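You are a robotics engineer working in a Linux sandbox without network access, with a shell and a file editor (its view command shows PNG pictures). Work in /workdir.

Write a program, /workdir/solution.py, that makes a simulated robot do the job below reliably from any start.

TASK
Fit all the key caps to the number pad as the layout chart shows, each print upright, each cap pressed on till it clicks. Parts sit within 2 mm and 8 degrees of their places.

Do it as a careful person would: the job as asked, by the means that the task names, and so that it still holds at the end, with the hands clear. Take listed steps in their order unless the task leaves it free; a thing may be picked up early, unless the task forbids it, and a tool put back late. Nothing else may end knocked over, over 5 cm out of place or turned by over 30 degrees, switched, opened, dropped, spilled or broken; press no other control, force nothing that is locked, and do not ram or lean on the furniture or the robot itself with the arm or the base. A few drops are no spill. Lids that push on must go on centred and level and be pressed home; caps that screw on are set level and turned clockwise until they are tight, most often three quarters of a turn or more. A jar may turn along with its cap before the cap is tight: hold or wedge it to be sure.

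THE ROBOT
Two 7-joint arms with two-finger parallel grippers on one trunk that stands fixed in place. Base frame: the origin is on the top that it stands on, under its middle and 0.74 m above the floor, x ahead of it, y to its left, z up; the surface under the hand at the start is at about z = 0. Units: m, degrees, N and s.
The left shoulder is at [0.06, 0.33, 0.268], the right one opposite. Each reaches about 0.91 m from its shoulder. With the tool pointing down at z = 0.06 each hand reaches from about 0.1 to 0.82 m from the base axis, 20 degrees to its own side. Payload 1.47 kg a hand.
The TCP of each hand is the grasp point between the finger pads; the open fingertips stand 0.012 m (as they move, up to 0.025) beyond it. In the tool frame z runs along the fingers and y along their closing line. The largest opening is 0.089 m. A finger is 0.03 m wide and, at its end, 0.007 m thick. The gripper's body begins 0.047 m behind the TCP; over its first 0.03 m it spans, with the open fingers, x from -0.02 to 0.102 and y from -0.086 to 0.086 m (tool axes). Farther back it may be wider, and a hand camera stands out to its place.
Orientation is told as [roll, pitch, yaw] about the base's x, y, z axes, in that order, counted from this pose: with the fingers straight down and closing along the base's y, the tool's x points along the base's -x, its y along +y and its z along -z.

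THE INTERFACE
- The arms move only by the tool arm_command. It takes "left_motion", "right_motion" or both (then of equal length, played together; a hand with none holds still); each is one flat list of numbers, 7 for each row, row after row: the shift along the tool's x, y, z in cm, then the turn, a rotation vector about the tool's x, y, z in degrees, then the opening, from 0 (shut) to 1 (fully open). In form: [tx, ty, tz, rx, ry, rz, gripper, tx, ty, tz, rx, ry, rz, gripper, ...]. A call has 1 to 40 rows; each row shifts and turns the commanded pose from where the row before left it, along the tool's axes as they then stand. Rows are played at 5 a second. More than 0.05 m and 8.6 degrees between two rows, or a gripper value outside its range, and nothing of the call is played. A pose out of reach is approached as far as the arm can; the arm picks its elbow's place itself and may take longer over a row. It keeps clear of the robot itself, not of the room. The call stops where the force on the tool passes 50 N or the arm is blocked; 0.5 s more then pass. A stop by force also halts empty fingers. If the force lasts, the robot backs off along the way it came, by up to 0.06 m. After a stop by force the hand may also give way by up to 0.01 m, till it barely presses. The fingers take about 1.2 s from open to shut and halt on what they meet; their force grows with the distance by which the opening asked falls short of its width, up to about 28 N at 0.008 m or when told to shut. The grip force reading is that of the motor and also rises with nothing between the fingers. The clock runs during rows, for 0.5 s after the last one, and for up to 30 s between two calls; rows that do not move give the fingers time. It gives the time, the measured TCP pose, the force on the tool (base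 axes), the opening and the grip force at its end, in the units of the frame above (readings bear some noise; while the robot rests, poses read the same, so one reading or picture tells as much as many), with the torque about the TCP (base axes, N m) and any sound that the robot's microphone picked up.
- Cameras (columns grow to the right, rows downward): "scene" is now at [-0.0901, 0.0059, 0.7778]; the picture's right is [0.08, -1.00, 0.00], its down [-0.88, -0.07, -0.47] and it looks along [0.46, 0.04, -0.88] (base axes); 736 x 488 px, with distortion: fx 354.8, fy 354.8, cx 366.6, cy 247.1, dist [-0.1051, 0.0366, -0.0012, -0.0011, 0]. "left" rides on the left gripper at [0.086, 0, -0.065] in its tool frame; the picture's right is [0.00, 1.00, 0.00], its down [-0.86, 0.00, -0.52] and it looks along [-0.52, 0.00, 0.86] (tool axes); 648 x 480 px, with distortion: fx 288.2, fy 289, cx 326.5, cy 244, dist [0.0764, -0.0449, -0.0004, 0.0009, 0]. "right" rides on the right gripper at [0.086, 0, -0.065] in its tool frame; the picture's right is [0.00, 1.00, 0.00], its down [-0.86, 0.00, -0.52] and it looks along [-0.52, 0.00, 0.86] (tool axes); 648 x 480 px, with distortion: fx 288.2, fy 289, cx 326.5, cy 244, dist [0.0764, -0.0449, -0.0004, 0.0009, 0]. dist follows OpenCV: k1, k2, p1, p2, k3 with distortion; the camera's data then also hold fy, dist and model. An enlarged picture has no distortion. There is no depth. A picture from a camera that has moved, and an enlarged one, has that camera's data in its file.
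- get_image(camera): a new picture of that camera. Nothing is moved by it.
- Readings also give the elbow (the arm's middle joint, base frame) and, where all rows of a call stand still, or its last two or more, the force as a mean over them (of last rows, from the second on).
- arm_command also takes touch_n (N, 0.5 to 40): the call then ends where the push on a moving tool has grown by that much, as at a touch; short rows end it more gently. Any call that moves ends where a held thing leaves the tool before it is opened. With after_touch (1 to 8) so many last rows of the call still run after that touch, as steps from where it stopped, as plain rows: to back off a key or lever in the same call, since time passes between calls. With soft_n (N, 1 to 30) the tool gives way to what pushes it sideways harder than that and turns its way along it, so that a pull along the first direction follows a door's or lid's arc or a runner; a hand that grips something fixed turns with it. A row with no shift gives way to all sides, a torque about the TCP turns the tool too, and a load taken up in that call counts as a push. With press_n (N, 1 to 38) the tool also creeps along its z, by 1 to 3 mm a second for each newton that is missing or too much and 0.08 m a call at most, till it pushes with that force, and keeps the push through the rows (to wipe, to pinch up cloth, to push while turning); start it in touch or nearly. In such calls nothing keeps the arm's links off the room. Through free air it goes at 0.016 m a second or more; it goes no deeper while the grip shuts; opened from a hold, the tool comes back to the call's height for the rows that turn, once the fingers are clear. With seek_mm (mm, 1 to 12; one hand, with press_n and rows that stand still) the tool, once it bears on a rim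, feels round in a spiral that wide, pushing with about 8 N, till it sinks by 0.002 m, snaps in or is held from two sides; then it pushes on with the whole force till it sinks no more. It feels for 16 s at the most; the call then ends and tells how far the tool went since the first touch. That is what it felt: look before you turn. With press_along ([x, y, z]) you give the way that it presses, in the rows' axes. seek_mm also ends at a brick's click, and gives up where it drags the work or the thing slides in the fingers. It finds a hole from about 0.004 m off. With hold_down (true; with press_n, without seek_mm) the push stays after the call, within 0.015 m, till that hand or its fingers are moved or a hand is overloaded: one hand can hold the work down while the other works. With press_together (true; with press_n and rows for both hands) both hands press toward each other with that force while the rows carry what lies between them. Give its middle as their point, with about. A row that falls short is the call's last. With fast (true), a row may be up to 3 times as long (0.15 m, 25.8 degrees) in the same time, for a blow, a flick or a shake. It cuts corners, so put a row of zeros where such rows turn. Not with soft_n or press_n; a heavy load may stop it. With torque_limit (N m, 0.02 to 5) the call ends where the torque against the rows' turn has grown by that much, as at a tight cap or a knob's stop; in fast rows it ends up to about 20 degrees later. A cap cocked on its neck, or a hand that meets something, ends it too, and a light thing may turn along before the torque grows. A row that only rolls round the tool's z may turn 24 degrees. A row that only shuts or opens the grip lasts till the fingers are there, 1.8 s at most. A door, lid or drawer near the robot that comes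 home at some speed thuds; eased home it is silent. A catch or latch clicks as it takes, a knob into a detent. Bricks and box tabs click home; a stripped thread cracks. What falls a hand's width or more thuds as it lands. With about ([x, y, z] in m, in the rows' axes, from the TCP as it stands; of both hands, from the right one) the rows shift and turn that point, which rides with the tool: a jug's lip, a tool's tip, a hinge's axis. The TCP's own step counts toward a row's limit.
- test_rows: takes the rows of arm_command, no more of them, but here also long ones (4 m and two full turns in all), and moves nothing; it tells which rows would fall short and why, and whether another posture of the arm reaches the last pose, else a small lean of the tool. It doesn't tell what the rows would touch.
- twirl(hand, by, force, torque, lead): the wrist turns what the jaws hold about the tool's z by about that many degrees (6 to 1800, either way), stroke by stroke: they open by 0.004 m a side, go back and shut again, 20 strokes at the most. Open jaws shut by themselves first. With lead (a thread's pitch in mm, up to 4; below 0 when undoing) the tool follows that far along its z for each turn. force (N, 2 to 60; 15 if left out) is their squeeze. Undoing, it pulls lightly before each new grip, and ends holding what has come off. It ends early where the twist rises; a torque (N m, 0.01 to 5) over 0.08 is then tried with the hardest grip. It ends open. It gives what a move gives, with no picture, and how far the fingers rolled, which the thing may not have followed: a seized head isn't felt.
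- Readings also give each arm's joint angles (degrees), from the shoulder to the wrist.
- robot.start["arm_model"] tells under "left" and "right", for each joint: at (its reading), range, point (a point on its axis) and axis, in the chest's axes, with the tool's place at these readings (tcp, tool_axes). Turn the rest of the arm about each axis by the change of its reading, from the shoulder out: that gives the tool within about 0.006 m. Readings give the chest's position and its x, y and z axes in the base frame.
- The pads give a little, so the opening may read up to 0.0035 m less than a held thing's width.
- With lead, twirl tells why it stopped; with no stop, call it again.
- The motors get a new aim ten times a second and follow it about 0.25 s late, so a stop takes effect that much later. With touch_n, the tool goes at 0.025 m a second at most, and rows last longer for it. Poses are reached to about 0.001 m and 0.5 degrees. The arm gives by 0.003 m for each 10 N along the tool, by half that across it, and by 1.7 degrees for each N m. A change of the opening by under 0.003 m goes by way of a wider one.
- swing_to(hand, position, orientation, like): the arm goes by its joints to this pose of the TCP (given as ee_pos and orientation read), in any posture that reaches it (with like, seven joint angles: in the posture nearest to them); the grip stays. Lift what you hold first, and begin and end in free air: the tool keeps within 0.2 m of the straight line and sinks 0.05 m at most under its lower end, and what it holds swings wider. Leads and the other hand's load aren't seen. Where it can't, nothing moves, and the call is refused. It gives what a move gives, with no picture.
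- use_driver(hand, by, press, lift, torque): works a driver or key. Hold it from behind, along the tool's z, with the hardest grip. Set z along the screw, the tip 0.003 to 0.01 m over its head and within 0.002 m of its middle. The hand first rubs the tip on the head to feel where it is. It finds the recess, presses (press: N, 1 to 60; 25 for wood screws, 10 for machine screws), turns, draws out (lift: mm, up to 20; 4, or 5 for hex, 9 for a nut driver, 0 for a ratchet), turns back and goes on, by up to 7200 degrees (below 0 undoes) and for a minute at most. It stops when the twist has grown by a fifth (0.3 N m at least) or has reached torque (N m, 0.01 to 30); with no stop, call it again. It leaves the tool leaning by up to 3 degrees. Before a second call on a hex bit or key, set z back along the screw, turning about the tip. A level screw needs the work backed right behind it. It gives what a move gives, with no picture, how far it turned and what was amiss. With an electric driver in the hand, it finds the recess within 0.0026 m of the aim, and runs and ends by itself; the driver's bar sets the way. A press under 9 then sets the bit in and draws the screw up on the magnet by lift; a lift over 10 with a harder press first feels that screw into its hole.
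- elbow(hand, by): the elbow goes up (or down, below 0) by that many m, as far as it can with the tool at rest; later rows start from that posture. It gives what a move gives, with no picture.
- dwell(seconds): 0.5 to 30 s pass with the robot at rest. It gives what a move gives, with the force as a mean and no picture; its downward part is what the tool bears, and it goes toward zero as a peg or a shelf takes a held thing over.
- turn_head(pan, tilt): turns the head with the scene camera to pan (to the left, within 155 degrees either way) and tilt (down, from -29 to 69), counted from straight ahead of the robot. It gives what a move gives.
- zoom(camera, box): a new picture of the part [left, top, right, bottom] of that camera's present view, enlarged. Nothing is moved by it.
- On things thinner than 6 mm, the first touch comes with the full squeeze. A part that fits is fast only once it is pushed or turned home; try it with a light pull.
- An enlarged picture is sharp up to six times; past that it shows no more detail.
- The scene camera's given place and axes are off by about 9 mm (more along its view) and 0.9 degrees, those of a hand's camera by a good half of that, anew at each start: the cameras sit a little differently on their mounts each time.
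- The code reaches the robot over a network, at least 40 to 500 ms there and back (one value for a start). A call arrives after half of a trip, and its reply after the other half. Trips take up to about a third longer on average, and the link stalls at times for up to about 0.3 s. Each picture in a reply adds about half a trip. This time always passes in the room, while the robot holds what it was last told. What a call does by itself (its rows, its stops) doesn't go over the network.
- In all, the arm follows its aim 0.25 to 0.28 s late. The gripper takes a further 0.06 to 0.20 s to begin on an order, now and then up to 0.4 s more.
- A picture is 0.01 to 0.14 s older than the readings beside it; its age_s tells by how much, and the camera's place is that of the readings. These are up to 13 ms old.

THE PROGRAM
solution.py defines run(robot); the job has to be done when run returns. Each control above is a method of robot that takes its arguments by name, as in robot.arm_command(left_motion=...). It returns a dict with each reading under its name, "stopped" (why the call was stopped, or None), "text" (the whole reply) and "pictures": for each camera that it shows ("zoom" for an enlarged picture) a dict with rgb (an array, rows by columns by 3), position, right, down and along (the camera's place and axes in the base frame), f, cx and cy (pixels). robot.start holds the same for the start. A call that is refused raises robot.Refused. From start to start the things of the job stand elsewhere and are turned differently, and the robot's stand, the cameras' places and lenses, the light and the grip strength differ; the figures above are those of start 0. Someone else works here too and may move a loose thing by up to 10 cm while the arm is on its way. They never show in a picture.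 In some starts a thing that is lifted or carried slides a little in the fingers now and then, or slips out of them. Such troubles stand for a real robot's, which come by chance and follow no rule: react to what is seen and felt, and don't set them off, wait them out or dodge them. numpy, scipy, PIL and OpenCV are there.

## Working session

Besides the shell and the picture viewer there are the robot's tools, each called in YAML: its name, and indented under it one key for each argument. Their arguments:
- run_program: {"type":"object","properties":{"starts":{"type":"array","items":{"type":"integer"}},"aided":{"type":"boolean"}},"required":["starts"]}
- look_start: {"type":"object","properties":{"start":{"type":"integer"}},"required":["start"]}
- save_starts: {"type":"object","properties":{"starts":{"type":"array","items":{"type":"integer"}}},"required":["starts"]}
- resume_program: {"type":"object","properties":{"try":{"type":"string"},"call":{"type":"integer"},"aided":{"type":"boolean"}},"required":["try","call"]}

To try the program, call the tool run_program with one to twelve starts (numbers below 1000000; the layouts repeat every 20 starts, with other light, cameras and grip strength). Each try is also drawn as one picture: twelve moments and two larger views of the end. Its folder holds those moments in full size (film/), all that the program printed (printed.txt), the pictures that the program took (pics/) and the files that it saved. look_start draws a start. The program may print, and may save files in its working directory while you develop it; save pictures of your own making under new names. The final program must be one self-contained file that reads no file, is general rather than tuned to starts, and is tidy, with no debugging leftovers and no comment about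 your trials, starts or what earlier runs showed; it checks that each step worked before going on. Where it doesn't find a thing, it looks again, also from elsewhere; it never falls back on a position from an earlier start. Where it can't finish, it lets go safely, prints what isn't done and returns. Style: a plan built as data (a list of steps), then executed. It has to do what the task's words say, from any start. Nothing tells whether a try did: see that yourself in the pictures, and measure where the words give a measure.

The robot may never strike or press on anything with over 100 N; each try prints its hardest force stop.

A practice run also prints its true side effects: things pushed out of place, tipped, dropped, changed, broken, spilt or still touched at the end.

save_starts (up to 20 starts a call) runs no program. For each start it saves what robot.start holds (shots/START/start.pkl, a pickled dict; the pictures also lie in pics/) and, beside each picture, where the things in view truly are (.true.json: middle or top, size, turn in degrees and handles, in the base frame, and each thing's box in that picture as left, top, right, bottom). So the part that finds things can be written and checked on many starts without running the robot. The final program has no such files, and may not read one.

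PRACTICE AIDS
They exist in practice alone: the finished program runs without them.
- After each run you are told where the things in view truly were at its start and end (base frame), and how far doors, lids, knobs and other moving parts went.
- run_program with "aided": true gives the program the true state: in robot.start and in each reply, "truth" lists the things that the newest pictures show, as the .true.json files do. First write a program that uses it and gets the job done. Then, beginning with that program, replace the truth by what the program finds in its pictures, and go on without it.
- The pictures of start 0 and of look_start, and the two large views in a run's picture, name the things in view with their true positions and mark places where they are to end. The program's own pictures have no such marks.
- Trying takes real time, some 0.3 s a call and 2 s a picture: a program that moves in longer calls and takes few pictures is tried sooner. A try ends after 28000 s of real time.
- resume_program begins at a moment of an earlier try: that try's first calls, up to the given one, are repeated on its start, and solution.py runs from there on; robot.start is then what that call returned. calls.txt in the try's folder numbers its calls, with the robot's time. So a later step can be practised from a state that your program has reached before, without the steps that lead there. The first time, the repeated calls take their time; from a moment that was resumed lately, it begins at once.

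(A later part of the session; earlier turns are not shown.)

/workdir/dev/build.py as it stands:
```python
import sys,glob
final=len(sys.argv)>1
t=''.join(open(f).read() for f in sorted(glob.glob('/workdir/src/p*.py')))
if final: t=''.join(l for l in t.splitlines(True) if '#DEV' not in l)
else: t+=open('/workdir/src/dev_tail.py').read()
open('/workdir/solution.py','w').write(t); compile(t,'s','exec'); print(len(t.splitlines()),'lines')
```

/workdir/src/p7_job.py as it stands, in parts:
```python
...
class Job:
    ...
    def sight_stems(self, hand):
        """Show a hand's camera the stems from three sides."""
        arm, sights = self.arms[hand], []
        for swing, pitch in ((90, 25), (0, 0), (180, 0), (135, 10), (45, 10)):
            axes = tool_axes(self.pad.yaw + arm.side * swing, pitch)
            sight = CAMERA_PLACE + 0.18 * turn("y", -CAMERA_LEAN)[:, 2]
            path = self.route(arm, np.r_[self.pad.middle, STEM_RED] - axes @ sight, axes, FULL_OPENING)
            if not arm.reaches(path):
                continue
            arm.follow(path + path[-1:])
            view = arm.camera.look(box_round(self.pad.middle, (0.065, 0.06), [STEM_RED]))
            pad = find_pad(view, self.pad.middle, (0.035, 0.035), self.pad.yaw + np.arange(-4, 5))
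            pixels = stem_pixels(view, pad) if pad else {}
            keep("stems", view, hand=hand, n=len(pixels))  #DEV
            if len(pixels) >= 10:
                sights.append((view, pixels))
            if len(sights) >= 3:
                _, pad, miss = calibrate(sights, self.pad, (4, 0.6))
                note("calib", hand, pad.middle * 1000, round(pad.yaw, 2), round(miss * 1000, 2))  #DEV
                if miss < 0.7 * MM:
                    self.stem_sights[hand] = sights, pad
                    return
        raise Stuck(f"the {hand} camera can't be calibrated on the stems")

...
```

```bash
cd /workdir && wc -l src/*.py && sed -i 's/hand=hand, n=len(pixels)/hand=hand, count=len(pixels)/' src/p7_job.py && python dev/build.py; cat runs/011_start0/trace.txt; ls runs/011_start0/pics
```

```text
   20 src/dev_tail.py
   76 src/p0_head.py
  163 src/p1_view.py
  264 src/p2_caps.py
  101 src/p3_chart.py
  134 src/p4_table.py
  116 src/p5_grasp.py
  167 src/p6_arm.py
  561 src/p7_job.py
 1602 total
1602 lines
l 2.9 [299.8 439.8 299.6] e [-0.2 -0.2 -0.4] [0.0, 0.0, 120.0] F [0.5, -0.3, 0.2] w 0.0889 j [-21 -43  -2 141  -2  82 -83]  
r 5.2 [ 299.5 -440.2  299.2] e [-0.5 -0.2 -0.8] [0.0, -0.1, -120.1] F [0.4, 0.7, -0.6] w 0.0889 j [-21 -43  -2 141  -2  82 -83]  
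l 12.6 [335.3  23.  118.5] e [-2.2  0.3 -0.3] [0.1, 24.9, 90.3] F [0.0, -1.0, 0.2] w 0.0889 j [ 18  -9  27 150  50  28 -88]  
000_left.json
000_left.png
000_right.json
000_right.png
000_scene.json
000_scene.png
005_zoom.json
005_zoom.png
006_zoom.json
006_zoom.png
007_zoom.json
007_zoom.png
008_zoom.json
008_zoom.png
012_zoom.json
012_zoom.png
```

run_program:
  starts: [0]

```text
start 0: the program ran to its end; ended at 1333 s after 847 calls; force stops 0; side effects: none; picture: runs/012_start0/film.png
truly, at the start (base frame, m): key cap middle [0.31, 0.343, 0.006], turned -60.0 degrees; key cap middle [0.452, 0.304, 0.02], turned -134.0 degrees; key cap middle [0.351, -0.198, 0.02], turned -80.0 degrees; key cap middle [0.485, 0.055, 0.02], turned 170.0 degrees; key cap middle [0.216, -0.202, 0.02], turned 74.0 degrees; key cap middle [0.286, 0.184, 0.02], turned -43.0 degrees; key cap middle [0.224, 0.034, 0.02], turned 55.0 degrees; key cap middle [0.204, -0.017, 0.02], turned 121.0 degrees; key cap middle [0.295, 0.071, 0.02], turned 104.0 degrees; key cap middle [0.343, 0.239, 0.02], turned -81.0 degrees; key cap middle [0.477, -0.041, 0.02], turned -62.0 degrees; key cap middle [0.461, 0.202, 0.02], turned -111.0 degrees; key cap middle [0.399, 0.102, 0.02], turned -80.0 degrees; key cap middle [0.257, -0.145, 0.02], turned -46.0 degrees; key cap middle [0.265, -0.318, 0.02], turned -67.0 degrees; key cap middle [0.163, -0.093, 0.008], turned 96.0 degrees
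truly, at the end (base frame, m): key cap middle [0.384, 0.029, 0.043], turned -90.0 degrees; key cap middle [0.384, 0.01, 0.043], turned -90.0 degrees; key cap middle [0.384, -0.009, 0.043], turned -90.0 degrees; key cap middle [0.384, -0.028, 0.042], turned -90.0 degrees; key cap middle [0.365, 0.029, 0.043], turned -90.0 degrees; key cap middle [0.365, 0.01, 0.043], turned -88.0 degrees; key cap middle [0.365, -0.009, 0.042], turned -90.0 degrees; key cap middle [0.355, -0.028, 0.042], turned -90.0 degrees; key cap middle [0.346, 0.029, 0.042], turned -90.0 degrees; key cap middle [0.346, 0.01, 0.042], turned -90.0 degrees; key cap middle [0.346, -0.009, 0.042], turned -91.0 degrees; key cap middle [0.327, 0.029, 0.042], turned -92.0 degrees; key cap middle [0.327, 0.01, 0.042], turned -89.0 degrees; key cap middle [0.327, -0.009, 0.042], turned -90.0 degrees; key cap middle [0.317, -0.028, 0.043], turned -89.0 degrees; key cap middle [0.308, 0.02, 0.042], turned -90.0 degrees
Not fitted: the key in row 1, column 1.
```

```bash
cd /workdir && ls && ls runs | tail -5 && ls runs/012_start0 | head -30 && cat runs/012_start0/log.txt | cut -c1-220 | head -150
```

```text
dev
pics
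runs
shots
solution.py
src
start0
v
009_start118
009_start119
010_start100
011_start0
012_start0
calls.txt
film
film.png
kept.pkl
log.txt
pics
printed.txt
solution.py
trace.txt
  24 calib left [344.87  -0.06] 0.17 0.25
  45 calib right [344.93   0.01] -0.03 0.11
  51 table Pad(middle=array([ 0.34, -0.  ]), yaw=np.float64(0.06963725527238404)) Block(middle=array([0.34, 0.  ]), half=array([0.16, 0.33]), yaw=0.13080596923828125, top=0.014) [-0.86 -0.05  0.51] [ 0.53  0.21  0.    0.
  51 survey 0 fitted; doubts [] loose [ 1.16  1.11  1.06  1.03  1.    1.    0.99  0.99  0.98  0.97  0.95  0.94  0.94  0.93  0.91  0.88  0.76  0.14  0.12  0.07  0.05  0.03  0.03  0.02  0.   -0.02 -0.03 -0.06 -0.08 -0.13]
  51 inspect left [295.14  71.04  19.95] tilt 0 score 0.88 again 0
  68   first [294.86  70.94  19.96] tilt 0 score 1.10 key 8 others []
  68   grasp cost -7.7 yaw -257 pitch 0 [ 6.   -0.   27.72] 25 None key 8
  86   held [-0.63  0.04 -0.  ] lean 2.0 score 0.68 key 8 w 0.0151
  95   seat touched True miss [-0.04  0.63 -0.42] w 0.0151
  98   on stem [-0.21  0.39  0.  ] tilt 1.0 yaw 0.7 score 0.83 key 8
 104   first touch 1.2 
 106   pressed 0.2 heard: snap
 114 inspect left [399.02 102.01  19.94] tilt 0 score 0.93 again 0
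 117   first [398.7  101.65  20.  ] tilt 0 score 0.99 key 12 others []
 117   grasp cost -8.8 yaw -261 pitch 0 [ 0.    0.   27.68] 25 None key 12
 126 !! Step pick: the fingers shut to 0 mm, not on the cap's 18 mm.
 132 survey 1 fitted; doubts [] loose [ 1.17  1.1   1.06  1.02  1.01  1.    0.99  0.98  0.98  0.97  0.96  0.95  0.94  0.93  0.9   0.75  0.13  0.13  0.13  0.08  0.05  0.04  0.03  0.01 -0.01 -0.02 -0.07 -0.08 -0.09]
 132 inspect left [440.11  48.73  19.94] tilt 0 score 0.96 again 0
 146   first [439.75  48.76  19.92] tilt 0 score 1.06 key 12 others []
 146   grasp cost -8.8 yaw 89 pitch 0 [ 0.    0.   27.69] 25 None key 12
 158   held [ 0.13  0.04 -0.  ] lean 0.1 score 0.57 key 12 w 0.0156
 164   seat touched True miss [ 0.21 -0.76 -3.08] w 0.0156
 167   on stem [-0.4  -0.02 -0.01] tilt 1.6 yaw 1.0 score 0.85 key 12
 173   first touch 1.3 
 176   pressed 0.1 heard: snap
 177 inspect left [224.21  33.97  19.94] tilt 0 score 0.94 again 0
 179   first [223.92  34.41  19.93] tilt 0 score 1.10 key 6 others [np.float64(0.45)]
 179   grasp cost -8.8 yaw 54 pitch 0 [ 0.    0.   27.69] 25 None key 6
 196   held [-0.51  0.09 -0.  ] lean 1.1 score 0.63 key 6 w 0.0151
 202   seat touched True miss [ 0.1   0.14 -0.18] w 0.0151
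 205   on stem [ 0.3   0.32 -0.02] tilt 1.3 yaw 0.8 score 0.88 key 6
 211   first touch 1.4 
 214   pressed -0.1 heard: snap
 215 inspect left [485.01  55.18  19.95] tilt 0 score 0.99 again 0
 217   first [485.26  54.99  19.9 ] tilt 0 score 0.88 key 3 others []
 217   grasp cost -8.8 yaw -101 pitch 0 [ 0.    0.   27.69] 25 None key 3
 235   held [-0.45  0.08 -0.  ] lean 1.8 score 0.64 key 3 w 0.0152
 241   seat touched True miss [ 0.59 -0.34 -3.05] w 0.0152
 244   on stem [-0.45  0.24 -0.09] tilt 1.5 yaw 0.1 score 0.85 key 3
 249   first touch 1.1 
 252   pressed 0.1 heard: snap
 257 inspect left [338.94 165.97  19.94] tilt 0 score 0.93 again 0
 261   first [338.62 166.23  19.94] tilt 0 score 1.06 key 16 others []
 261   grasp cost -8.8 yaw -258 pitch 0 [ 0.    0.   27.69] 25 None key 16
 275   held [-0.3   0.08  0.  ] lean 0.0 score 0.64 key 16 w 0.0153
 282   seat touched True miss [-0.22  0.6  -3.29] w 0.0153
 285   on stem [-0.08 -0.35 -0.01] tilt 2.2 yaw -0.4 score 0.83 key 16
 292   first touch 1.2 
 294   pressed 0.1 heard: snap
 300 inspect left [285.92 183.91  19.94] tilt 0 score 0.98 again 0
 304   first [286.41 184.32  19.92] tilt 0 score 1.10 key 5 others []
 304   grasp cost -8.8 yaw 47 pitch 0 [ 0.   0.  27.7] 25 None key 5
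 316   held [ 0.02  0.11 -0.  ] lean 1.5 score 0.65 key 5 w 0.0149
 325   seat touched True miss [ 0.11 -0.42 -3.57] w 0.0149
 328   on stem [-0.72  0.5   0.01] tilt 1.0 yaw 1.4 score 0.85 key 5
 333   first touch 1.3 heard: snap
 335   pressed 1.2 heard: snap
 337   pressed 1.3 heard: snap
 339   pressed 1.3 heard: snap
 340 inspect left [460.82 202.03  19.93] tilt 0 score 1.02 again 0
 343   first [461.12 202.56  19.95] tilt 0 score 1.07 key 11 others []
 343   grasp cost -8.8 yaw 69 pitch 0 [ 0.    0.   27.69] 25 None key 11
 357   held [0.12 0.05 0.  ] lean 2.9 score 0.62 key 11 w 0.0152
 362   seat touched True miss [ 0.52  0.22 -2.5 ] w 0.0152
 365   on stem [-0.41 -0.2  -0.01] tilt 0.3 yaw -3.7 score 0.68 key 11
 369   first touch 1.0 
 372   pressed 0.1 heard: snap
 373 inspect left [342.78 238.9   19.94] tilt 0 score 1.01 again 0
 376   first [342.69 239.55  19.96] tilt 0 score 1.09 key 9 others []
 376   grasp cost -8.8 yaw -261 pitch 0 [ 0.   0.  27.7] 25 None key 9
 390   held [0.13 0.01 0.  ] lean 3.2 score 0.57 key 9 w 0.0152
 398   seat touched True miss [ 0.22 -0.31 -3.71] w 0.0152
 401   on stem [ 0.3  -0.43 -0.04] tilt 3.9 yaw -0.1 score 0.71 key 9
 406   first touch 1.1 
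 408   pressed -0.1 heard: snap
 410 inspect left [451.54 303.79  19.94] tilt 0 score 0.97 again 0
 413   first [451.94 304.79  19.97] tilt 0 score 1.01 key 1 others []
 413   grasp cost -8.8 yaw -223 pitch 0 [ 0.    0.   27.69] 25 None key 1
 428   held [0.28 0.09 0.  ] lean 0.8 score 0.62 key 1 w 0.0154
 435   seat touched True miss [ 0.5  -0.96 -3.82] w 0.0154
 438   on stem [ 0.45  0.04 -0.  ] tilt 1.7 yaw -0.9 score 0.84 key 1
 443   first touch 1.4 
 446   pressed 1.1 
 448   pressed 1.2 
 450   pressed 1.2 heard: snap
 451 inspect left [309.54 342.8    5.94] tilt 0 score 0.75 again 0
 455   first [309.8  343.61   5.99] tilt 0 score 0.64 key 0 others []
 460   two views [(array([309.92, 343.19,   5.85]), 0, 0.89)]
 460   grasp cost 2.5 yaw -239 pitch 0 [12.   -0.   22.28] 20 0 key 0
 482   put down [360.46 164.26  14.  ] yaw -269 pitch 0 touched True [ 1.18  0.05 -0.14]
 484 inspect left [360.46 164.26  21.  ] tilt 0 score 0.89 again 0
 487   first [360.63 164.53  19.88] tilt 0 score 0.96 key 0 others []
 487   grasp cost -8.8 yaw -268 pitch 0 [ 0.    0.   27.66] 25 None key 0
 500   held [-0.34  0.03  0.  ] lean 4.2 score 0.62 key None w 0.0153
 500 !! The cap has moved in the fingers; it is put down and taken anew.
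 509   put down [360.38 197.04  14.  ] yaw -264 pitch 0 touched True [-0.14 -0.72 -0.08]
 512 inspect left [360.38 197.04  21.  ] tilt 0 score 0.96 again 0
 515   first [360.41 196.27  19.86] tilt 0 score 0.96 key 0 others []
 515   grasp cost -8.8 yaw -263 pitch 0 [ 0.    0.   27.66] 25 None key 0
 529   held [0.23 0.05 0.  ] lean 2.8 score 0.60 key None w 0.0151
 529 !! The cap has moved in the fingers; it is put down and taken anew.
 538   put down [319.63 164.17  14.  ] yaw 87 pitch 0 touched True [-1.71 -0.28  0.08]
 541 inspect left [319.63 164.17  21.  ] tilt 0 score 0.96 again 0
 543   first [317.97 163.28  19.93] tilt 0 score 0.98 key 0 others []
 543   grasp cost -8.8 yaw 88 pitch 0 [ 0.    0.   27.67] 25 None key 0
 558   held [-0.48  0.03  0.  ] lean 2.6 score 0.60 key None w 0.015
 558 !! The cap has moved in the fingers; it is put down and taken anew.
 568   put down [319.56 196.94  14.  ] yaw -267 pitch 0 touched True [-1.59  0.49 -0.03]
 570 inspect left [319.56 196.94  21.  ] tilt 0 score 0.98 again 0
 572   first [317.96 197.57  19.93] tilt 0 score 0.98 key 0 others []
 572   grasp cost -8.8 yaw -266 pitch 0 [ 0.    0.   27.67] 25 None key 0
 585   held [-0.13  0.02  0.  ] lean 2.7 score 0.60 key None w 0.0152
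 585 !! The cap has moved in the fingers; it is put down and taken anew.
 596   put down [401.28 164.36  14.  ] yaw -266 pitch 0 touched True [-0.77 -0.59  0.14]
 599 inspect left [401.28 164.36  21.  ] tilt 0 score 0.98 again 0
 602   first [401.05 163.53  19.87] tilt 0 score 0.99 key 0 others []
 602   grasp cost -8.8 yaw -266 pitch 0 [ 0.    0.   27.66] 25 None key 0
 615   held [-0.39  0.05  0.  ] lean 3.0 score 0.60 key None w 0.015
 615 !! The cap has moved in the fingers; it is put down and taken anew.
 624   put down [401.21 197.13  14.  ] yaw -261 pitch 0 touched True [-0.31  0.15 -0.08]
 626 inspect left [401.21 197.13  21.  ] tilt 0 score 0.99 again 0
 630   first [400.78 197.16  19.91] tilt 0 score 1.00 key 0 others []
 630 !! The cap at [0.4 0.2] can't be made ready.
 634 inspect right [477.24 -40.89  19.94] tilt 0 score 1.00 again 0
 638   first [477.35 -41.35  19.93] tilt 0 score 1.08 key 10 others []
 638   grasp cost -8.8 yaw -61 pitch 0 [ 0.    0.   27.68] 25 None key 10
 653   held [-0.13  0.13  0.  ] lean 3.7 score 0.62 key 10 w 0.0154
 662   seat touched True miss [ 1.36  0.29 -3.47] w 0.0154
 665   on stem [-0.18  0.08 -0.  ] tilt 0.6 yaw 1.0 score 0.63 key 10
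 670   first touch 1.3 
 672   pressed 0.2 heard: snap
 674 inspect right [204.31 -17.07  19.9 ] tilt 1 score 1.17 again 0
 677   first [203.58 -17.19  19.91] tilt 1 score 1.03 key 7 others []
 677   grasp cost -10.0 yaw -149 pitch 0 [ 0.   0.  27.8] 25 None key 7
 692   held [ 0.07  0.11 -0.01] lean 2.6 score 0.84 key 7 w 0.0151
 700   seat touched True miss [-1.12  0.19 -2.96] w 0.0151
 703   on stem [ 0.12  0.04 -0.13] tilt 5.6 yaw -0.1 score 0.77 key 7
 708   first touch 1.1 
 711   pressed 0.1 heard: snap
 712 inspect right [ 257.42 -145.09   19.95] tilt 0 score 0.90 again 0
 714   first [ 257.43 -145.1    19.92] tilt 0 score 1.08 key 13 others []
 714   grasp cost -8.8 yaw -46 pitch 0 [ 0.    0.   27.69] 25 None key 13
 728   held [-0.44  0.11  0.  ] lean 0.7 score 0.62 key 13 w 0.0152
 735   seat touched True miss [ 0.36  0.14 -2.87] w 0.0152
 738   on stem [ 0.34  0.12 -0.04] tilt 4.2 yaw -1.3 score 0.66 key 13
 744   first touch 1.2 
 747   pressed 0.2 heard: snap
 748 inspect right [ 351.48 -198.12   19.93] tilt 0 score 0.98 again 0
 750   first [ 351.41 -198.45   19.93] tilt 0 score 0.96 key 2 others []
 750   grasp cost -8.8 yaw -81 pitch 0 [ 0.    0.   27.67] 25 None key 2
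```

```bash
cd /workdir && wc -l src/*.py && cat src/p7_job.py
```

```text
   20 src/dev_tail.py
   76 src/p0_head.py
  163 src/p1_view.py
  264 src/p2_caps.py
  101 src/p3_chart.py
  134 src/p4_table.py
  116 src/p5_grasp.py
  167 src/p6_arm.py
  561 src/p7_job.py
 1602 total


# ---------------------------------------------------------------- the job

TRAVEL_HEIGHT = 0.105
PATIENCE = 7                # surveys in a row without a cap fitted, before giving up


def key_name(key):
    column, row, _, _ = KEYS[key]
    return f"the key in row {int(row) + 1}, column {int(column) + 1}"


def box_round(middle, half, heights):
    return box_points(middle[0] + half[0] * np.array([-1, 1]), middle[1] + half[1] * np.array([-1, 1]), heights)


class Job:
    """The steps of the plan.  A step may return further steps, which are done next."""

    def __init__(self, robot):
        self.robot = robot
        self.head = Head(robot)
        self.arms = {hand: Arm(robot, hand) for hand in SHOULDERS}
        self.table = self.pad = self.chart_sight = self.bare_pad = None
        self.stem_sights = {}
        self.fitted = set()     # the keys whose caps have clicked home
        self.loose = []         # the caps that the last survey saw lying about
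        self.visits = []        # where a hand has looked for a cap
        self.tried = []         # the grips that have been tried
        self.held = None        # the cap in the hand, in the tool's frame
        self.idle_surveys = 0
        self.done = False

    # ------------------------------------------------------------ getting ready

    def park(self, hand):
        self.arms[hand].park()

    def find_things(self):
        """Find the pad and the chart with the head camera."""
        for pan, tilt in ((0, 58), (0, 50), (20, 58), (-20, 58)):
            self.robot.turn_head(pan=pan, tilt=tilt)
            whole = self.head.look()
            self.pad = self.chart_sight = None
            for across in (0, 0.3, -0.3):
                middle = whole.on_level(whole.centre + [0, 30], 0)[:2] + [0, across]
                view = self.head.look(box_round(middle, (0.25, 0.3), [0]))
                self.pad = find_pad(view, middle, (0.2, 0.25), range(-180, 180, 3))
                if self.pad:
                    break
            if self.pad is None:
                continue
            for across in (0, 0.15, -0.15):
                behind = self.pad.middle + [0.25, across]
                view = self.head.look(box_round(behind, (0.09, 0.22), [0]).tolist() + [[*behind + [0.09, 0], 0.28]])
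                mapping = chart_homography(view.rgb)
                if mapping is None:
                    continue
                corners = cv2.perspectiveTransform(np.array([[[-1.3, -1.2], [4.3, -1.2], [4.3, 5.6], [-1.3, 5.6]]]), mapping)
                view = self.head.look(view.on_level(corners[0], 0))
                mapping = chart_homography(view.rgb)
                if mapping is not None:
                    self.chart_sight = view, mapping
                    self.table = Table(self.pad, None, Chart(view, mapping))
                    return
        raise Stuck("the pad or the chart can't be found")

    def sight_stems(self, hand):
        """Show a hand's camera the stems from three sides."""
        arm, sights = self.arms[hand], []
        for swing, pitch in ((90, 25), (0, 0), (180, 0), (135, 10), (45, 10)):
            axes = tool_axes(self.pad.yaw + arm.side * swing, pitch)
            sight = CAMERA_PLACE + 0.18 * turn("y", -CAMERA_LEAN)[:, 2]
            path = self.route(arm, np.r_[self.pad.middle, STEM_RED] - axes @ sight, axes, FULL_OPENING)
            if not arm.reaches(path):
                continue
            arm.follow(path + path[-1:])
            view = arm.camera.look(box_round(self.pad.middle, (0.065, 0.06), [STEM_RED]))
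            pad = find_pad(view, self.pad.middle, (0.035, 0.035), self.pad.yaw + np.arange(-4, 5))
            pixels = stem_pixels(view, pad) if pad else {}
            keep("stems", view, hand=hand, count=len(pixels))  #DEV
            if len(pixels) >= 10:
                sights.append((view, pixels))
            if len(sights) >= 3:
                _, pad, miss = calibrate(sights, self.pad, (4, 0.6))
                note("calib", hand, pad.middle * 1000, round(pad.yaw, 2), round(miss * 1000, 2))  #DEV
                if miss < 0.7 * MM:
                    self.stem_sights[hand] = sights, pad
                    return
        raise Stuck(f"the {hand} camera can't be calibrated on the stems")

    def map_table(self):
        """Agree on the pad's place, correct all cameras by it, and measure the mat and the chart."""
        pads = [pad for _, pad in self.stem_sights.values()]
        rough, self.pad = self.pad, Pad(np.mean([pad.middle for pad in pads], axis=0), np.mean([pad.yaw for pad in pads]))
        for hand, (sights, _) in self.stem_sights.items():
            self.arms[hand].camera.error = calibrate(sights, self.pad, (4, 0.6), pad_known=True)[0]
        view = self.head.look(box_round(rough.middle, (0.08, 0.07), [STEM_RED]))
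        pixels = stem_pixels(view, find_pad(view, rough.middle, (0.01, 0.01), rough.yaw + np.arange(-3, 4)) or rough)
        if len(pixels) < 10:
            raise Stuck("the head camera doesn't show the stems")
        self.head.error = error = calibrate([(view, pixels)], self.pad, (7, 0.6), pad_known=True)[0]
        self.bare_pad = view.moved(error)
        mat = find_mat(self.head.look(box_round(self.pad.middle, (0.22, 0.42), [0])), self.pad)
        if mat is None:
            raise Stuck("the mat can't be found")
        view, mapping = self.chart_sight
        self.table = Table(self.pad, mat, Chart(view.moved(error), mapping))
        keep("chart", view.moved(error), mapping=mapping, pad=vars(self.pad), mat=vars(mat))  #DEV
        note("table", self.pad, mat, self.table.chart.normal, self.table.chart.foot.ravel())  #DEV

    # ------------------------------------------------------------ planning

    def survey(self):
        """Look over the table with the head camera, and plan the work that is left."""
        self.idle_surveys += 1
        doubts = self.doubts_on_pad()
        if len(self.fitted) == len(KEYS) and (not doubts or self.idle_surveys > 1):
            self.done = True
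            return []
        if self.idle_surveys > PATIENCE:
            raise Stuck("no further cap could be fitted")
        self.loose = []
        if len(self.fitted) < len(KEYS):
            margin = 0.09 if self.idle_surveys < 3 else 0.2
            half = np.ptp(self.table.mat.world(RING * self.table.mat.half, 0), axis=0)[:2] / 2 + margin
            counts = np.ceil(half / (0.13, 0.16))
            for i, j in product(*(np.arange(1 - count, count, 2) for count in counts)):
                self.scan(self.head, self.table.mat.middle + half / counts * (i, j), half / counts)
        targets = [cap for cap in self.loose if cap.score > (0.45 if self.idle_surveys < 2 else 0.2)]
        targets = best_first(targets)[:len(KEYS) - len(self.fitted) + self.idle_surveys]
        note("survey", len(self.fitted), "fitted; doubts", [d.place * 1000 for d in doubts], "loose", np.array([cap.score for cap in best_first(self.loose)]))  #DEV
        plan = self.plan_for(doubts + targets)
        if len(doubts + targets) < len(KEYS) - len(self.fitted) and self.idle_surveys in (3, 5):
            plan += [(step, hand) for hand in self.arms for step in ("search", "park")]
        return plan + [("survey",)]

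    def scan(self, camera, middle, half):
        """Add the caps in a stretch of the table to those known."""
        view = camera.look(box_round(middle, half + 0.02, [0, 0.025]))
        keep("scan", view, middle=middle, half=half)  #DEV
        self.loose += self.table.loose_caps(view, middle, half + 5 * MM, [cap for cap in self.loose if cap.score > 0.2])

    def plan_for(self, caps):
        """Steps for these caps: any astray on the pad first, then hand by hand, the easy ones first."""
        def order(cap):
            awkward = cap.tilt() > 5 or self.table.mat.outside(cap.place) > 0
            return not self.table.on_pad(cap.place), self.hand_for(cap.place), awkward, length(cap.place[:2] - self.pad.middle)

        plan = []
        for hand, group in groupby(sorted(caps, key=order), key=lambda cap: self.hand_for(cap.place)):
            plan += [("inspect", hand, cap) for cap in group] + [("park", hand)]
        return plan

    def visits_to(self, point):
        return sum(length(visit[:2] - point[:2]) < 15 * MM for visit in self.visits)

    def hand_for(self, point):
        """The nearer hand; every third time the other one, if it reaches."""
        near, far = sorted(SHOULDERS, key=lambda hand: length(point[:2] - SHOULDERS[hand]))
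        return far if self.visits_to(point) % 3 == 2 and length(point[:2] - SHOULDERS[far]) < 0.65 else near

    def doubts_on_pad(self):
        """Places where the pad doesn't look as it should: a print missing, a stem covered, something astray."""
        view = self.head.look(box_round(self.pad.middle, (0.08, 0.07), [STEM_RED]))
        keep("pad", view, fitted=sorted(self.fitted))  #DEV
        grid = level_grid(self.pad.middle, (0.085, 0.085), MM, STEM_TOP + 5 * MM)
        change = tones(view.colours(grid, blur=2)) - tones(self.bare_pad.colours(grid, blur=2))
        change -= np.median(change, axis=(0, 1))
        explained = np.zeros(grid.shape[:2], np.uint8)
        for cap in self.fitted_caps():
            cap.silhouette(explained, lambda points: (view.on_level(view.pixels(points), grid[0, 0, 2]) - grid[0, 0])[:, 1::-1] / MM)
        lighter = change.mean(2)
        odd = (lighter > 0.2) | (lighter < -0.6) | (length(change - lighter[..., None]) > 0.1)
        odd = smooth(odd & (cv2.dilate(explained, np.ones((5, 5))) == 0), 6)
        points = list(grid[(odd > 0.2) & (odd == cv2.dilate(odd, np.ones((25, 25))))])
        for key, stem in enumerate(self.pad.stems(grid[0, 0, 2])):
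            if key in self.fitted:
                fine = self.table.chart.match(view, self.pad.cap(key), key, self.pad.cap(key).print_up) > 0.5
            else:
                fine = self.stem_shows(view, key)
            if not fine and all(length(stem - point) > 22 * MM for point in points):
                points.append(stem)
        return [Cap(SQUARE, point, np.eye(3)) for point in points if self.table.on_pad(point)]

    def search(self, hand):
        """Look from above at the places round the mat that the head camera sees badly."""
        arm, mat = self.arms[hand], self.table.mat
        self.loose = []
        for along, across in ((-1.3, 0.1), (-1.3, 0.6), (-0.7, 1.15), (0.5, 1.15), (0.9, 0.7), (0.8, 0.2), (-0.2, 0.4)):
            middle = mat.world(mat.half * (along, across * arm.side), 0)[:2]
            place = np.r_[middle, 0.2]
            for twist in (180, 120, 240):
                path = self.route(arm, place, tool_axes(arm.bearing(place) + arm.side * twist, 10), FULL_OPENING)
                if arm.reaches(path):
                    arm.follow(path)
                    self.scan(arm.camera, middle, np.array([0.11, 0.11]))
                    break
        return [("inspect", hand, cap) for cap in best_first(self.loose)[:3] if cap.score > 0.45]

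    # ------------------------------------------------------------ helpers of the steps

    def fitted_caps(self):
        return [self.pad.cap(key) for key in self.fitted]

    def stem_shows(self, view, key):
        patch = level_grid(self.pad.stems()[key, :2], (3 * MM, 3 * MM), 0.5 * MM, STEM_RED + MM)
        rgb = view.colours(patch, blur=1)
        return np.mean((redness(rgb) > 0.25) & (rgb[..., 1] - rgb[..., 2] < 0.3 * (rgb[..., 0] - rgb[..., 2]))) > 0.15

    def clear_over(self, place):
        """The point above a place where the hand can turn freely, also beside the chart."""
        chart = self.table.chart
        lack = 0.11 - chart.distance(np.r_[place[:2], TRAVEL_HEIGHT + 0.047])
        return np.r_[place[:2], max(place[2], TRAVEL_HEIGHT + np.clip(lack / max(chart.normal[2], 0.3), 0, 0.15))]

    def route(self, arm, place, axes, opening):
        """Up, across with the fingers pointing down, and down to a pose."""
        start, start_axes = arm.aim
        path, over = [], self.clear_over(place)
        if self.clear_over(start)[2] > start[2] + 4 * MM:
            path.append((self.clear_over(start), start_axes, arm.opening))
        if start_axes[2, 2] > -0.8:
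            path.append((self.clear_over(start), tool_axes(tool_yaw(start_axes)), arm.opening))
        if axes[2, 2] > -0.8:
            path.append((over, tool_axes(tool_yaw(axes)), opening))
        path.append((over, axes, opening))
        return path + [(place, axes, opening)] * int(over[2] > place[2])

    def swing(self, arm, start, start_axes, place, axes):
        """How far the wrist turns between two poses."""
        return abs(arm.twist(place, axes) - arm.twist(start, start_axes))

    def close_look(self, arm, point, yaws, lean=0):
        """A picture from just above a point, at the first of the yaws that the hand can take."""
        place = self.clear_over(point + 0.08 * UP)
        for pitch, yaw in product((lean, lean + 15), yaws):
            axes = tool_axes(yaw, pitch)
            if not arm.can_twist(place, axes) or self.table.chart.distance(place + hand_points(FULL_OPENING) @ axes.T).min() < 0.01:
                continue
            path = self.route(arm, place, axes, FULL_OPENING)
            if arm.reaches(path):
                arm.follow(path + path[-1:])
                self.wait_for_fingers(arm)
                return arm.camera.look(point + box_points([-0.04, 0.04], [-0.052, 0.052], [0]) @ tool_axes(yaw).T)
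        return None

    def wait_for_fingers(self, arm):
        for _ in range(3):
            if abs(arm.width - arm.opening) > 1.5 * MM:
                arm.grip(arm.opening)

    def seat_axes(self, cap, axes):
        """The tool's axes that turn a cap, held with the given axes, upright for the pad."""
        quarters = round((self.pad.yaw - heading(cap.axes @ cap.print_up) + tool_yaw(axes) - self.pad.yaw) / 90)
        return tool_axes(self.pad.yaw + 90 * quarters)

    # ------------------------------------------------------------ one cap

    def inspect(self, hand, seen, moves=0):
        """Measure a cap from close by and plan what to do with it."""
        arm, chart = self.arms[hand], self.table.chart
        if len(self.fitted) == len(KEYS) and not self.table.on_pad(seen.place):
            return []
        if abs(arm.joints[2]) > 50:
            arm.park()
        again = self.visits_to(seen.place)
        self.visits.append(seen.place)
        note("inspect", hand, seen.place * 1000, "tilt %.0f score %.2f" % (seen.tilt(), seen.score), "again", again)  #DEV
        flat = seen.axes[:, np.abs(seen.axes[2, :2]).argmin()]
        yaws = heading(seen.axes[:, 0]) + np.array([0, 180, 90, 270]) if seen.shape is OBLONG else sorted(
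            heading(flat) + np.arange(0, 360, 90), key=lambda yaw: self.swing(arm, *arm.aim, seen.place, tool_axes(yaw)))
< truncated lines 284-329 >
...tool_yaw(arm.axes)
        yaws = sorted(yaw + np.array([80, -80]), key=lambda yaw: abs(arm.twist(cap.place, tool_axes(yaw)) - 180))
        second = self.close_look(arm, cap.place, yaws + [yaw + 50, yaw - 50, yaw + 150])
        if second is None:
            return None, None
        keep("second", second, seen=cap.place, fitted=sorted(self.fitted))  #DEV
        views = [view, second]
        if table.on_pad(cap.place):
            found = tilted_caps(views, cap.place[:2], 14 * MM, (0.024, 0.064), self.fitted_caps())
        else:
            flat = table.resting_cap(views, cap.place, 12 * MM)
            found = [replace(flat, score=flat.score + 0.1)] + tilted_caps(views, cap.place[:2], 12 * MM, (0.003, 0.034))[:1]
            if flat.axes[:, 2] @ found[-1].axes[:, 2] > 0.99 and flat.score > 0.5:
                found.pop()
        best = max(found, key=lambda cap: cap.score, default=None)
        note("  two views", [(c.place * 1000, round(c.tilt()), round(c.score, 2)) for c in found[:2]])  #DEV
        return (best if best and best.score > 0.5 else None), views

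    def choose_grasp(self, arm, table, cap, about):
        """The cheapest grip that the arm can reach."""
        def cost(grasp):
            total = grasp.cost + self.swing(arm, *arm.aim, grasp.place, grasp.axes) / 200
            total += 4 * sum(length(grasp.place - old.place) < 6 * MM and np.trace(old.axes.T @ grasp.axes) > 2.9
                             for old in self.tried)
            if grasp.pitch_down is None:
                seat, axes = self.pad.cap(cap.key), self.seat_axes(cap, grasp.axes)
                fingers = seat.place + finger_points(15 * MM, 20 * MM) @ axes.T
                total += self.swing(arm, grasp.place, grasp.axes, seat.place, axes) / 200
                total += (clearance(fingers, self.fitted_caps()) < 0) + 20 * (not arm.can_twist(seat.place, axes))
            return total

        near = [table.mat] + about
        around_pad = table.pad_blocks() + self.fitted_caps()
        if table.pad_blocks()[0].outside(cap.place) < 0.04:
            near, around_pad = near + around_pad, []
        far = around_pad + [table.chart] + [other for other in self.loose if 0.04 < length(other.place - cap.place) < 0.16]
        refused = []
        for grasp in sorted(grasps(cap, near, far)[:120], key=cost):
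            if any(np.allclose(axes, grasp.axes) for axes in refused):
                continue
            above = grasp.place - 0.03 * grasp.axes[:, 2]
            if arm.reaches(self.route(arm, above, grasp.axes, grasp.opening) + [(grasp.place, grasp.axes, grasp.opening)]):
                note("  grasp cost %.1f yaw %.0f pitch %.0f" % (grasp.cost, tool_yaw(grasp.axes), np.degrees(np.arcsin(grasp.axes[2, 0]))), (cap.place - grasp.place) @ grasp.axes * 1000, round(grasp.opening * 1000), grasp.pitch_down, "key", cap.key)  #DEV
                return grasp
            refused.append(grasp.axes)
        return None

    def pick(self, hand, cap, grasp):
        """Close the fingers on a cap, and check that they hold something of its width."""
        arm = self.arms[hand]
        self.tried.append(grasp)
        above = grasp.place - 0.03 * grasp.axes[:, 2]
        arm.follow(self.route(arm, above, grasp.axes, grasp.opening))
        arm.settle(above, grasp.axes, np.array([1.2, 1.0, 3]) * MM)
        self.wait_for_fingers(arm)
        blocked = (arm.follow([(grasp.place, grasp.axes, grasp.opening)], touch=4)
                   or arm.settle(grasp.place, grasp.axes, np.array([1.5, 1.3, 0.6]) * MM, touch=4))
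        if blocked and length(arm.place - grasp.place) > 2 * MM:
            raise Setback("the fingers met something on their way to a cap")
        arm.grip(0)
        if not -6 * MM < arm.width - grasp.width < 2 * MM:
            raise Setback(f"the fingers shut to {arm.width / MM:.0f} mm, not on the cap's {grasp.width / MM:.0f} mm")
        held = cap.seen_from(arm.place, arm.axes)
        across = held.axes[:, np.abs(held.axes[1]).argmax()]
        squaring = Rotation.from_rotvec(np.cross(across * np.sign(across[1]), [0, 1, 0])).as_matrix()
        self.held = replace(held, place=held.place * [1, 0, 1], axes=squaring @ held.axes)

    def check_hold(self, arm):
        if arm.width < 5 * MM:
            self.held = None
            raise Setback("the cap slipped out of the fingers")

    def seat(self, hand, moves):
        """Carry the cap over its stem, check how it is held, lower it and let go."""
        arm, key = self.arms[hand], self.held.key
        axes = self.seat_axes(self.held.seen_from(np.zeros(3), arm.axes.T), arm.axes)

        def place_for(foot):
            return self.pad.cap(key, foot).place - axes @ self.held.place

        arm.follow([(self.clear_over(arm.aim[0]), arm.aim[1], 0)])
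        self.check_hold(arm)
        arm.follow(self.route(arm, self.clear_over(place_for(LOOSE_FOOT)), axes, 0))
        arm.settle(self.clear_over(place_for(LOOSE_FOOT)), axes, np.array([3, 3, 3]) * MM)
        self.check_hold(arm)
        view = arm.camera.look(np.vstack([arm.place + self.held.corners() @ arm.axes.T,
                                          box_round(self.pad.stems()[key], (0.012, 0.012), [STEM_RED])]))
        keep("held", view, place=arm.place, axes=arm.axes, held=(self.held.place, self.held.axes), key=key)  #DEV
        if not self.stem_shows(view, key):
            raise Setback(f"the stem of {key_name(key)} doesn't show")
        view = view.seen_from(arm.place, arm.axes)
        seen = EdgeFit([view], self.held.place, 3 * MM).refine(self.held, (3, 0.3, 0.1, 0.5, 5, 0.5))
        lean = 180 - seen.tilt()
        read = self.table.chart.read([view], seen)
        note("  held", (seen.place - self.held.place) * 1000, "lean %.1f score %.2f" % (lean, seen.score), "key", read and read.key, "w", arm.width)  #DEV
        if not read or read.key != key or lean > 5 or length(seen.place - self.held.place) > 1.3 * MM:
            print("The cap has moved in the fingers; it is put down and taken anew.")
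            return [("put_down", hand, 0, moves), ("skip",)]
        self.held = replace(self.held, place=(self.held.place + 2 * seen.place) / 3 * [1, 0, 1])
        tolerance = np.array([0.6, 0.6, 2]) * MM
        arm.follow([(place_for(SEATED_FOOT + CAP_HEIGHT + 5 * MM), axes, 0)])
        arm.settle(place_for(SEATED_FOOT + CAP_HEIGHT + 5 * MM), axes, 1.5 * tolerance)
        self.check_hold(arm)
        arm.sounds = ""
        touched = (arm.follow([(place_for(STEM_TOP + 2.5 * MM), axes, 0)], shift=4 * MM, touch=2.5)
                   or arm.settle(place_for(STEM_TOP + 2.5 * MM), axes, tolerance, touch=2.5)
                   or arm.follow([(place_for(LOOSE_FOOT - MM), axes, 0)], shift=MM, touch=2))
        miss = arm.place - place_for(LOOSE_FOOT)
        note("  seat touched", touched, "miss", miss @ axes * 1000, "w", arm.width)  #DEV
        self.check_hold(arm)
        if miss[2] > 5.5 * MM or length(miss[:2]) > 1.7 * MM:
            print(f"The cap doesn't go down on {key_name(key)}; it is put down and taken anew.")
            return [("put_down", hand, 0, moves), ("skip",)]
        self.held = None
        opening = arm.width + 6 * MM
        arm.follow([(*arm.aim, opening)] * 2 + [(arm.aim[0] + 12 * MM * UP, axes, opening)], shift=6 * MM)

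    def sits_on_stem(self, cap):
        """Whether a cap whose print is known lies square on its own stem."""
        seat = self.pad.cap(cap.key, LOOSE_FOOT)
        return (length((cap.place - seat.place)[:2]) < 1.4 * MM and abs(cap.place[2] - seat.place[2]) < 2.2 * MM
                and cap.tilt() < 6 and abs(wrap(heading(cap.axes @ cap.print_up) - self.pad.yaw)) < 6)

    def check_seat(self, hand, key, moves):
        """Look at the cap on its stem before pressing it."""
        arm, seat = self.arms[hand], self.pad.cap(key, LOOSE_FOOT)
        arm.follow([(seat.place + 0.08 * UP, tool_axes(90 * round((tool_yaw(arm.axes) - self.pad.yaw) / 90) + self.pad.yaw), 0)] * 2)
        view = arm.camera.look(box_round(seat.place, (0.025, 0.025), [seat.place[2]]))
        keep("seat", view, key=key, fitted=sorted(self.fitted))  #DEV
        seen = EdgeFit([view], seat.place, 3 * MM, self.fitted_caps()).refine(seat, (3, 3, 0.3, 3, 3, 5))
        read = self.table.chart.read([view], seen)
        note("  on stem", (seen.place - seat.place) @ arm.axes * 1000, "tilt %.1f yaw %.1f score %.2f" % (seen.tilt(), wrap(heading(seen.axes @ seen.print_up) - self.pad.yaw), seen.score), "key", read and read.key)  #DEV
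        if read and read.key == key and seen.score > 0.3 and self.sits_on_stem(read):
            return [("press", hand, key)]
        print(f"The cap doesn't sit square on {key_name(key)}.")
        return [("inspect", hand, seat, moves + 1)]

    def press(self, hand, key):
        """Press a cap with the shut fingertips till it clicks."""
        arm = self.arms[hand]
        axes = tool_axes(90 * round((tool_yaw(arm.axes) - self.pad.yaw) / 90) + self.pad.yaw)
        home = self.pad.stems(SEATED_FOOT + PRESSED_HEIGHT + fingertip(0))[key]
        arm.follow(self.route(arm, home + 9 * MM * UP, axes, 0))
        arm.settle(home + 9 * MM * UP, axes, np.array([1.5, 1.0, 3]) * MM)
        self.wait_for_fingers(arm)
        arm.follow([(home - 3 * MM * UP, axes, 0)], shift=1.5 * MM, touch=2)
        proud = arm.place[2] - home[2]
        note("  first touch %.1f" % (proud * 1000), arm.sounds)  #DEV
        if proud > 2.8 * MM:
            raise Setback(f"the cap on {key_name(key)} stands {proud / MM:.1f} mm proud")
        for force in (14, 10, 8):
            arm.follow([(arm.aim[0] - 8 * MM * UP, axes, 0)], shift=MM, touch=force)
            proud = arm.place[2] - home[2]
            note("  pressed %.1f" % (proud * 1000), arm.sounds)  #DEV
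            if arm.sounds and proud < 0.7 * MM:
                break
        clicked, arm.sounds = bool(arm.sounds), ""
        arm.follow([(self.clear_over(home), axes, 0)])
        if not clicked or proud > 1.5 * MM:
            raise Setback(f"the cap on {key_name(key)} didn't click home")
        self.fitted.add(key)
        self.idle_surveys = 0

    def put_down(self, hand, pitch, moves):
        """Put the held cap on a free part of the mat, tipping it by the tool's pitch."""
        arm, mat = self.arms[hand], self.table.mat
        arm.follow([(self.clear_over(arm.aim[0] + 0.02 * UP), arm.aim[1], 0)])
        self.check_hold(arm)
        others = [cap for cap in self.loose if cap.score > 0.3]
        obstacles = others + self.table.pad_blocks() + self.fitted_caps() + [self.table.chart]
        options = []
        for along, across, twist in product((-0.4, -0.15, 0.1, 0.35), (0.4, 0.5, 0.6, 0.7), range(60, 301, 30)):
            spot = mat.world(mat.half * (along, across * arm.side), MAT_TOP)
            axes = tool_axes(arm.bearing(spot) + arm.side * twist, pitch)
            lowest = min((self.held.corners() @ axes[2]).min(), ((finger_points(0.015, 0.02) + UP * fingertip(arm.width)) @ axes[2]).min())
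            place = spot - axes @ self.held.place * [1, 1, 0] - lowest * UP
            if clearance(place + hand_points(0.045) @ axes.T, obstacles) > 12 * MM:
                room = min([0.07] + [length((cap.place - spot)[:2]) for cap in others])
                effort = self.swing(arm, *arm.aim, place, axes) / 90 + length(spot[:2] - SHOULDERS[hand] - [0.3, -0.15 * arm.side]) / 0.1
                options.append((effort - room / 0.005 + 2 * self.visits_to(spot), spot, place, axes))
        taken = []
        for _, spot, place, axes in sorted(options, key=lambda option: option[0])[:40]:
            if any(length(spot - other) < 0.04 for other in taken) or not arm.reaches(self.route(arm, place, axes, 0)):
                continue
            arm.follow(self.route(arm, self.clear_over(spot), tool_axes(tool_yaw(axes)), 0))
            self.check_hold(arm)
            view = arm.camera.look(box_round(spot, (0.04, 0.04), [MAT_TOP]))
            grid = level_grid(spot[:2], (0.04, 0.04), MM, MAT_TOP)
            in_view = (length(grid - spot) < 0.035) & ((grid - spot) @ arm.axes[:, 0] > -0.008)
            keep("spot", view, spot=spot)  #DEV
            if np.mean(self.table.oddness(view, grid)[in_view] > 2) > 0.05:
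                taken.append(spot)
                continue
            arm.follow(self.route(arm, place + 0.015 * UP, axes, 0))
            self.check_hold(arm)
            touched = arm.follow([(place - 6 * MM * UP, axes, 0)], shift=2 * MM, touch=2.5)
            note("  put down", spot * 1000, "yaw %.0f pitch %d" % (tool_yaw(axes), pitch), "touched", touched, (arm.place - place) * 1000)  #DEV
            cap, self.held = self.held.seen_from(-arm.place @ arm.axes, arm.axes.T), None
            opening, raised = arm.width + 12 * MM, arm.aim[0] + MM * UP
            arm.follow([(*arm.aim, opening)] * 2 + [(raised, axes, opening), (raised - 0.03 * axes[:, 2], axes, opening)], shift=0.01)
            return [("inspect", hand, replace(cap, place=spot + 7 * MM * UP), moves + 1)]
        raise Setback("there is no free place for the cap")

    def let_go(self, hand):
        """Free a hand where it is: lower what it holds till it touches, open and rise."""
        arm = self.arms[hand]
        arm.aim = arm.place, arm.axes
        if self.held is not None and arm.place[2] < 0.2 and arm.width > 5 * MM:
            self.held = None
            arm.follow([(np.r_[arm.place[:2], 0.02], arm.axes, 0)], touch=2.5)
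        opening = min(FULL_OPENING, arm.width + 5 * MM) if arm.opening == 0 and arm.width > 3 * MM else arm.opening
        arm.follow([(*arm.aim, opening)] * 2 + [(arm.place - 0.03 * arm.axes[:, 2], arm.axes, opening)], shift=0.015)


PLAN = [("park", "left"), ("park", "right"), ("find_things",),
        ("sight_stems", "left"), ("park", "left"), ("sight_stems", "right"), ("park", "right"),
        ("map_table",), ("survey",)]


def run(robot):
    job, plan = Job(robot), list(PLAN)
    dev_start(robot, job, plan)  #DEV
    while plan:
        step, *details = plan.pop(0)
        try:
            more = getattr(job, step)(*details) or []
        except (Setback, robot.Refused) as trouble:
            print(f"Step {step}: {trouble}.")
            hand = details[0]
            if job.held is not None and step != "put_down":
                plan = [("put_down", hand, 0, 0), ("park", hand), ("survey",)]
            else:
                plan = [("let_go", hand)] * (step != "let_go") + [("park", hand), ("survey",)]
            continue
        except Stuck as trouble:
            print(f"Giving up: {trouble}.")
            break
        if more[-1:] == [("skip",)]:
            more, plan = more[:-1], plan[1:]
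        plan = more + plan
    missing = [key_name(key) for key in range(len(KEYS)) if key not in job.fitted]
    print("Not fitted: " + "; ".join(missing) + "." if missing else "All caps are fitted and have clicked home.")
    dev_end()  #DEV
```

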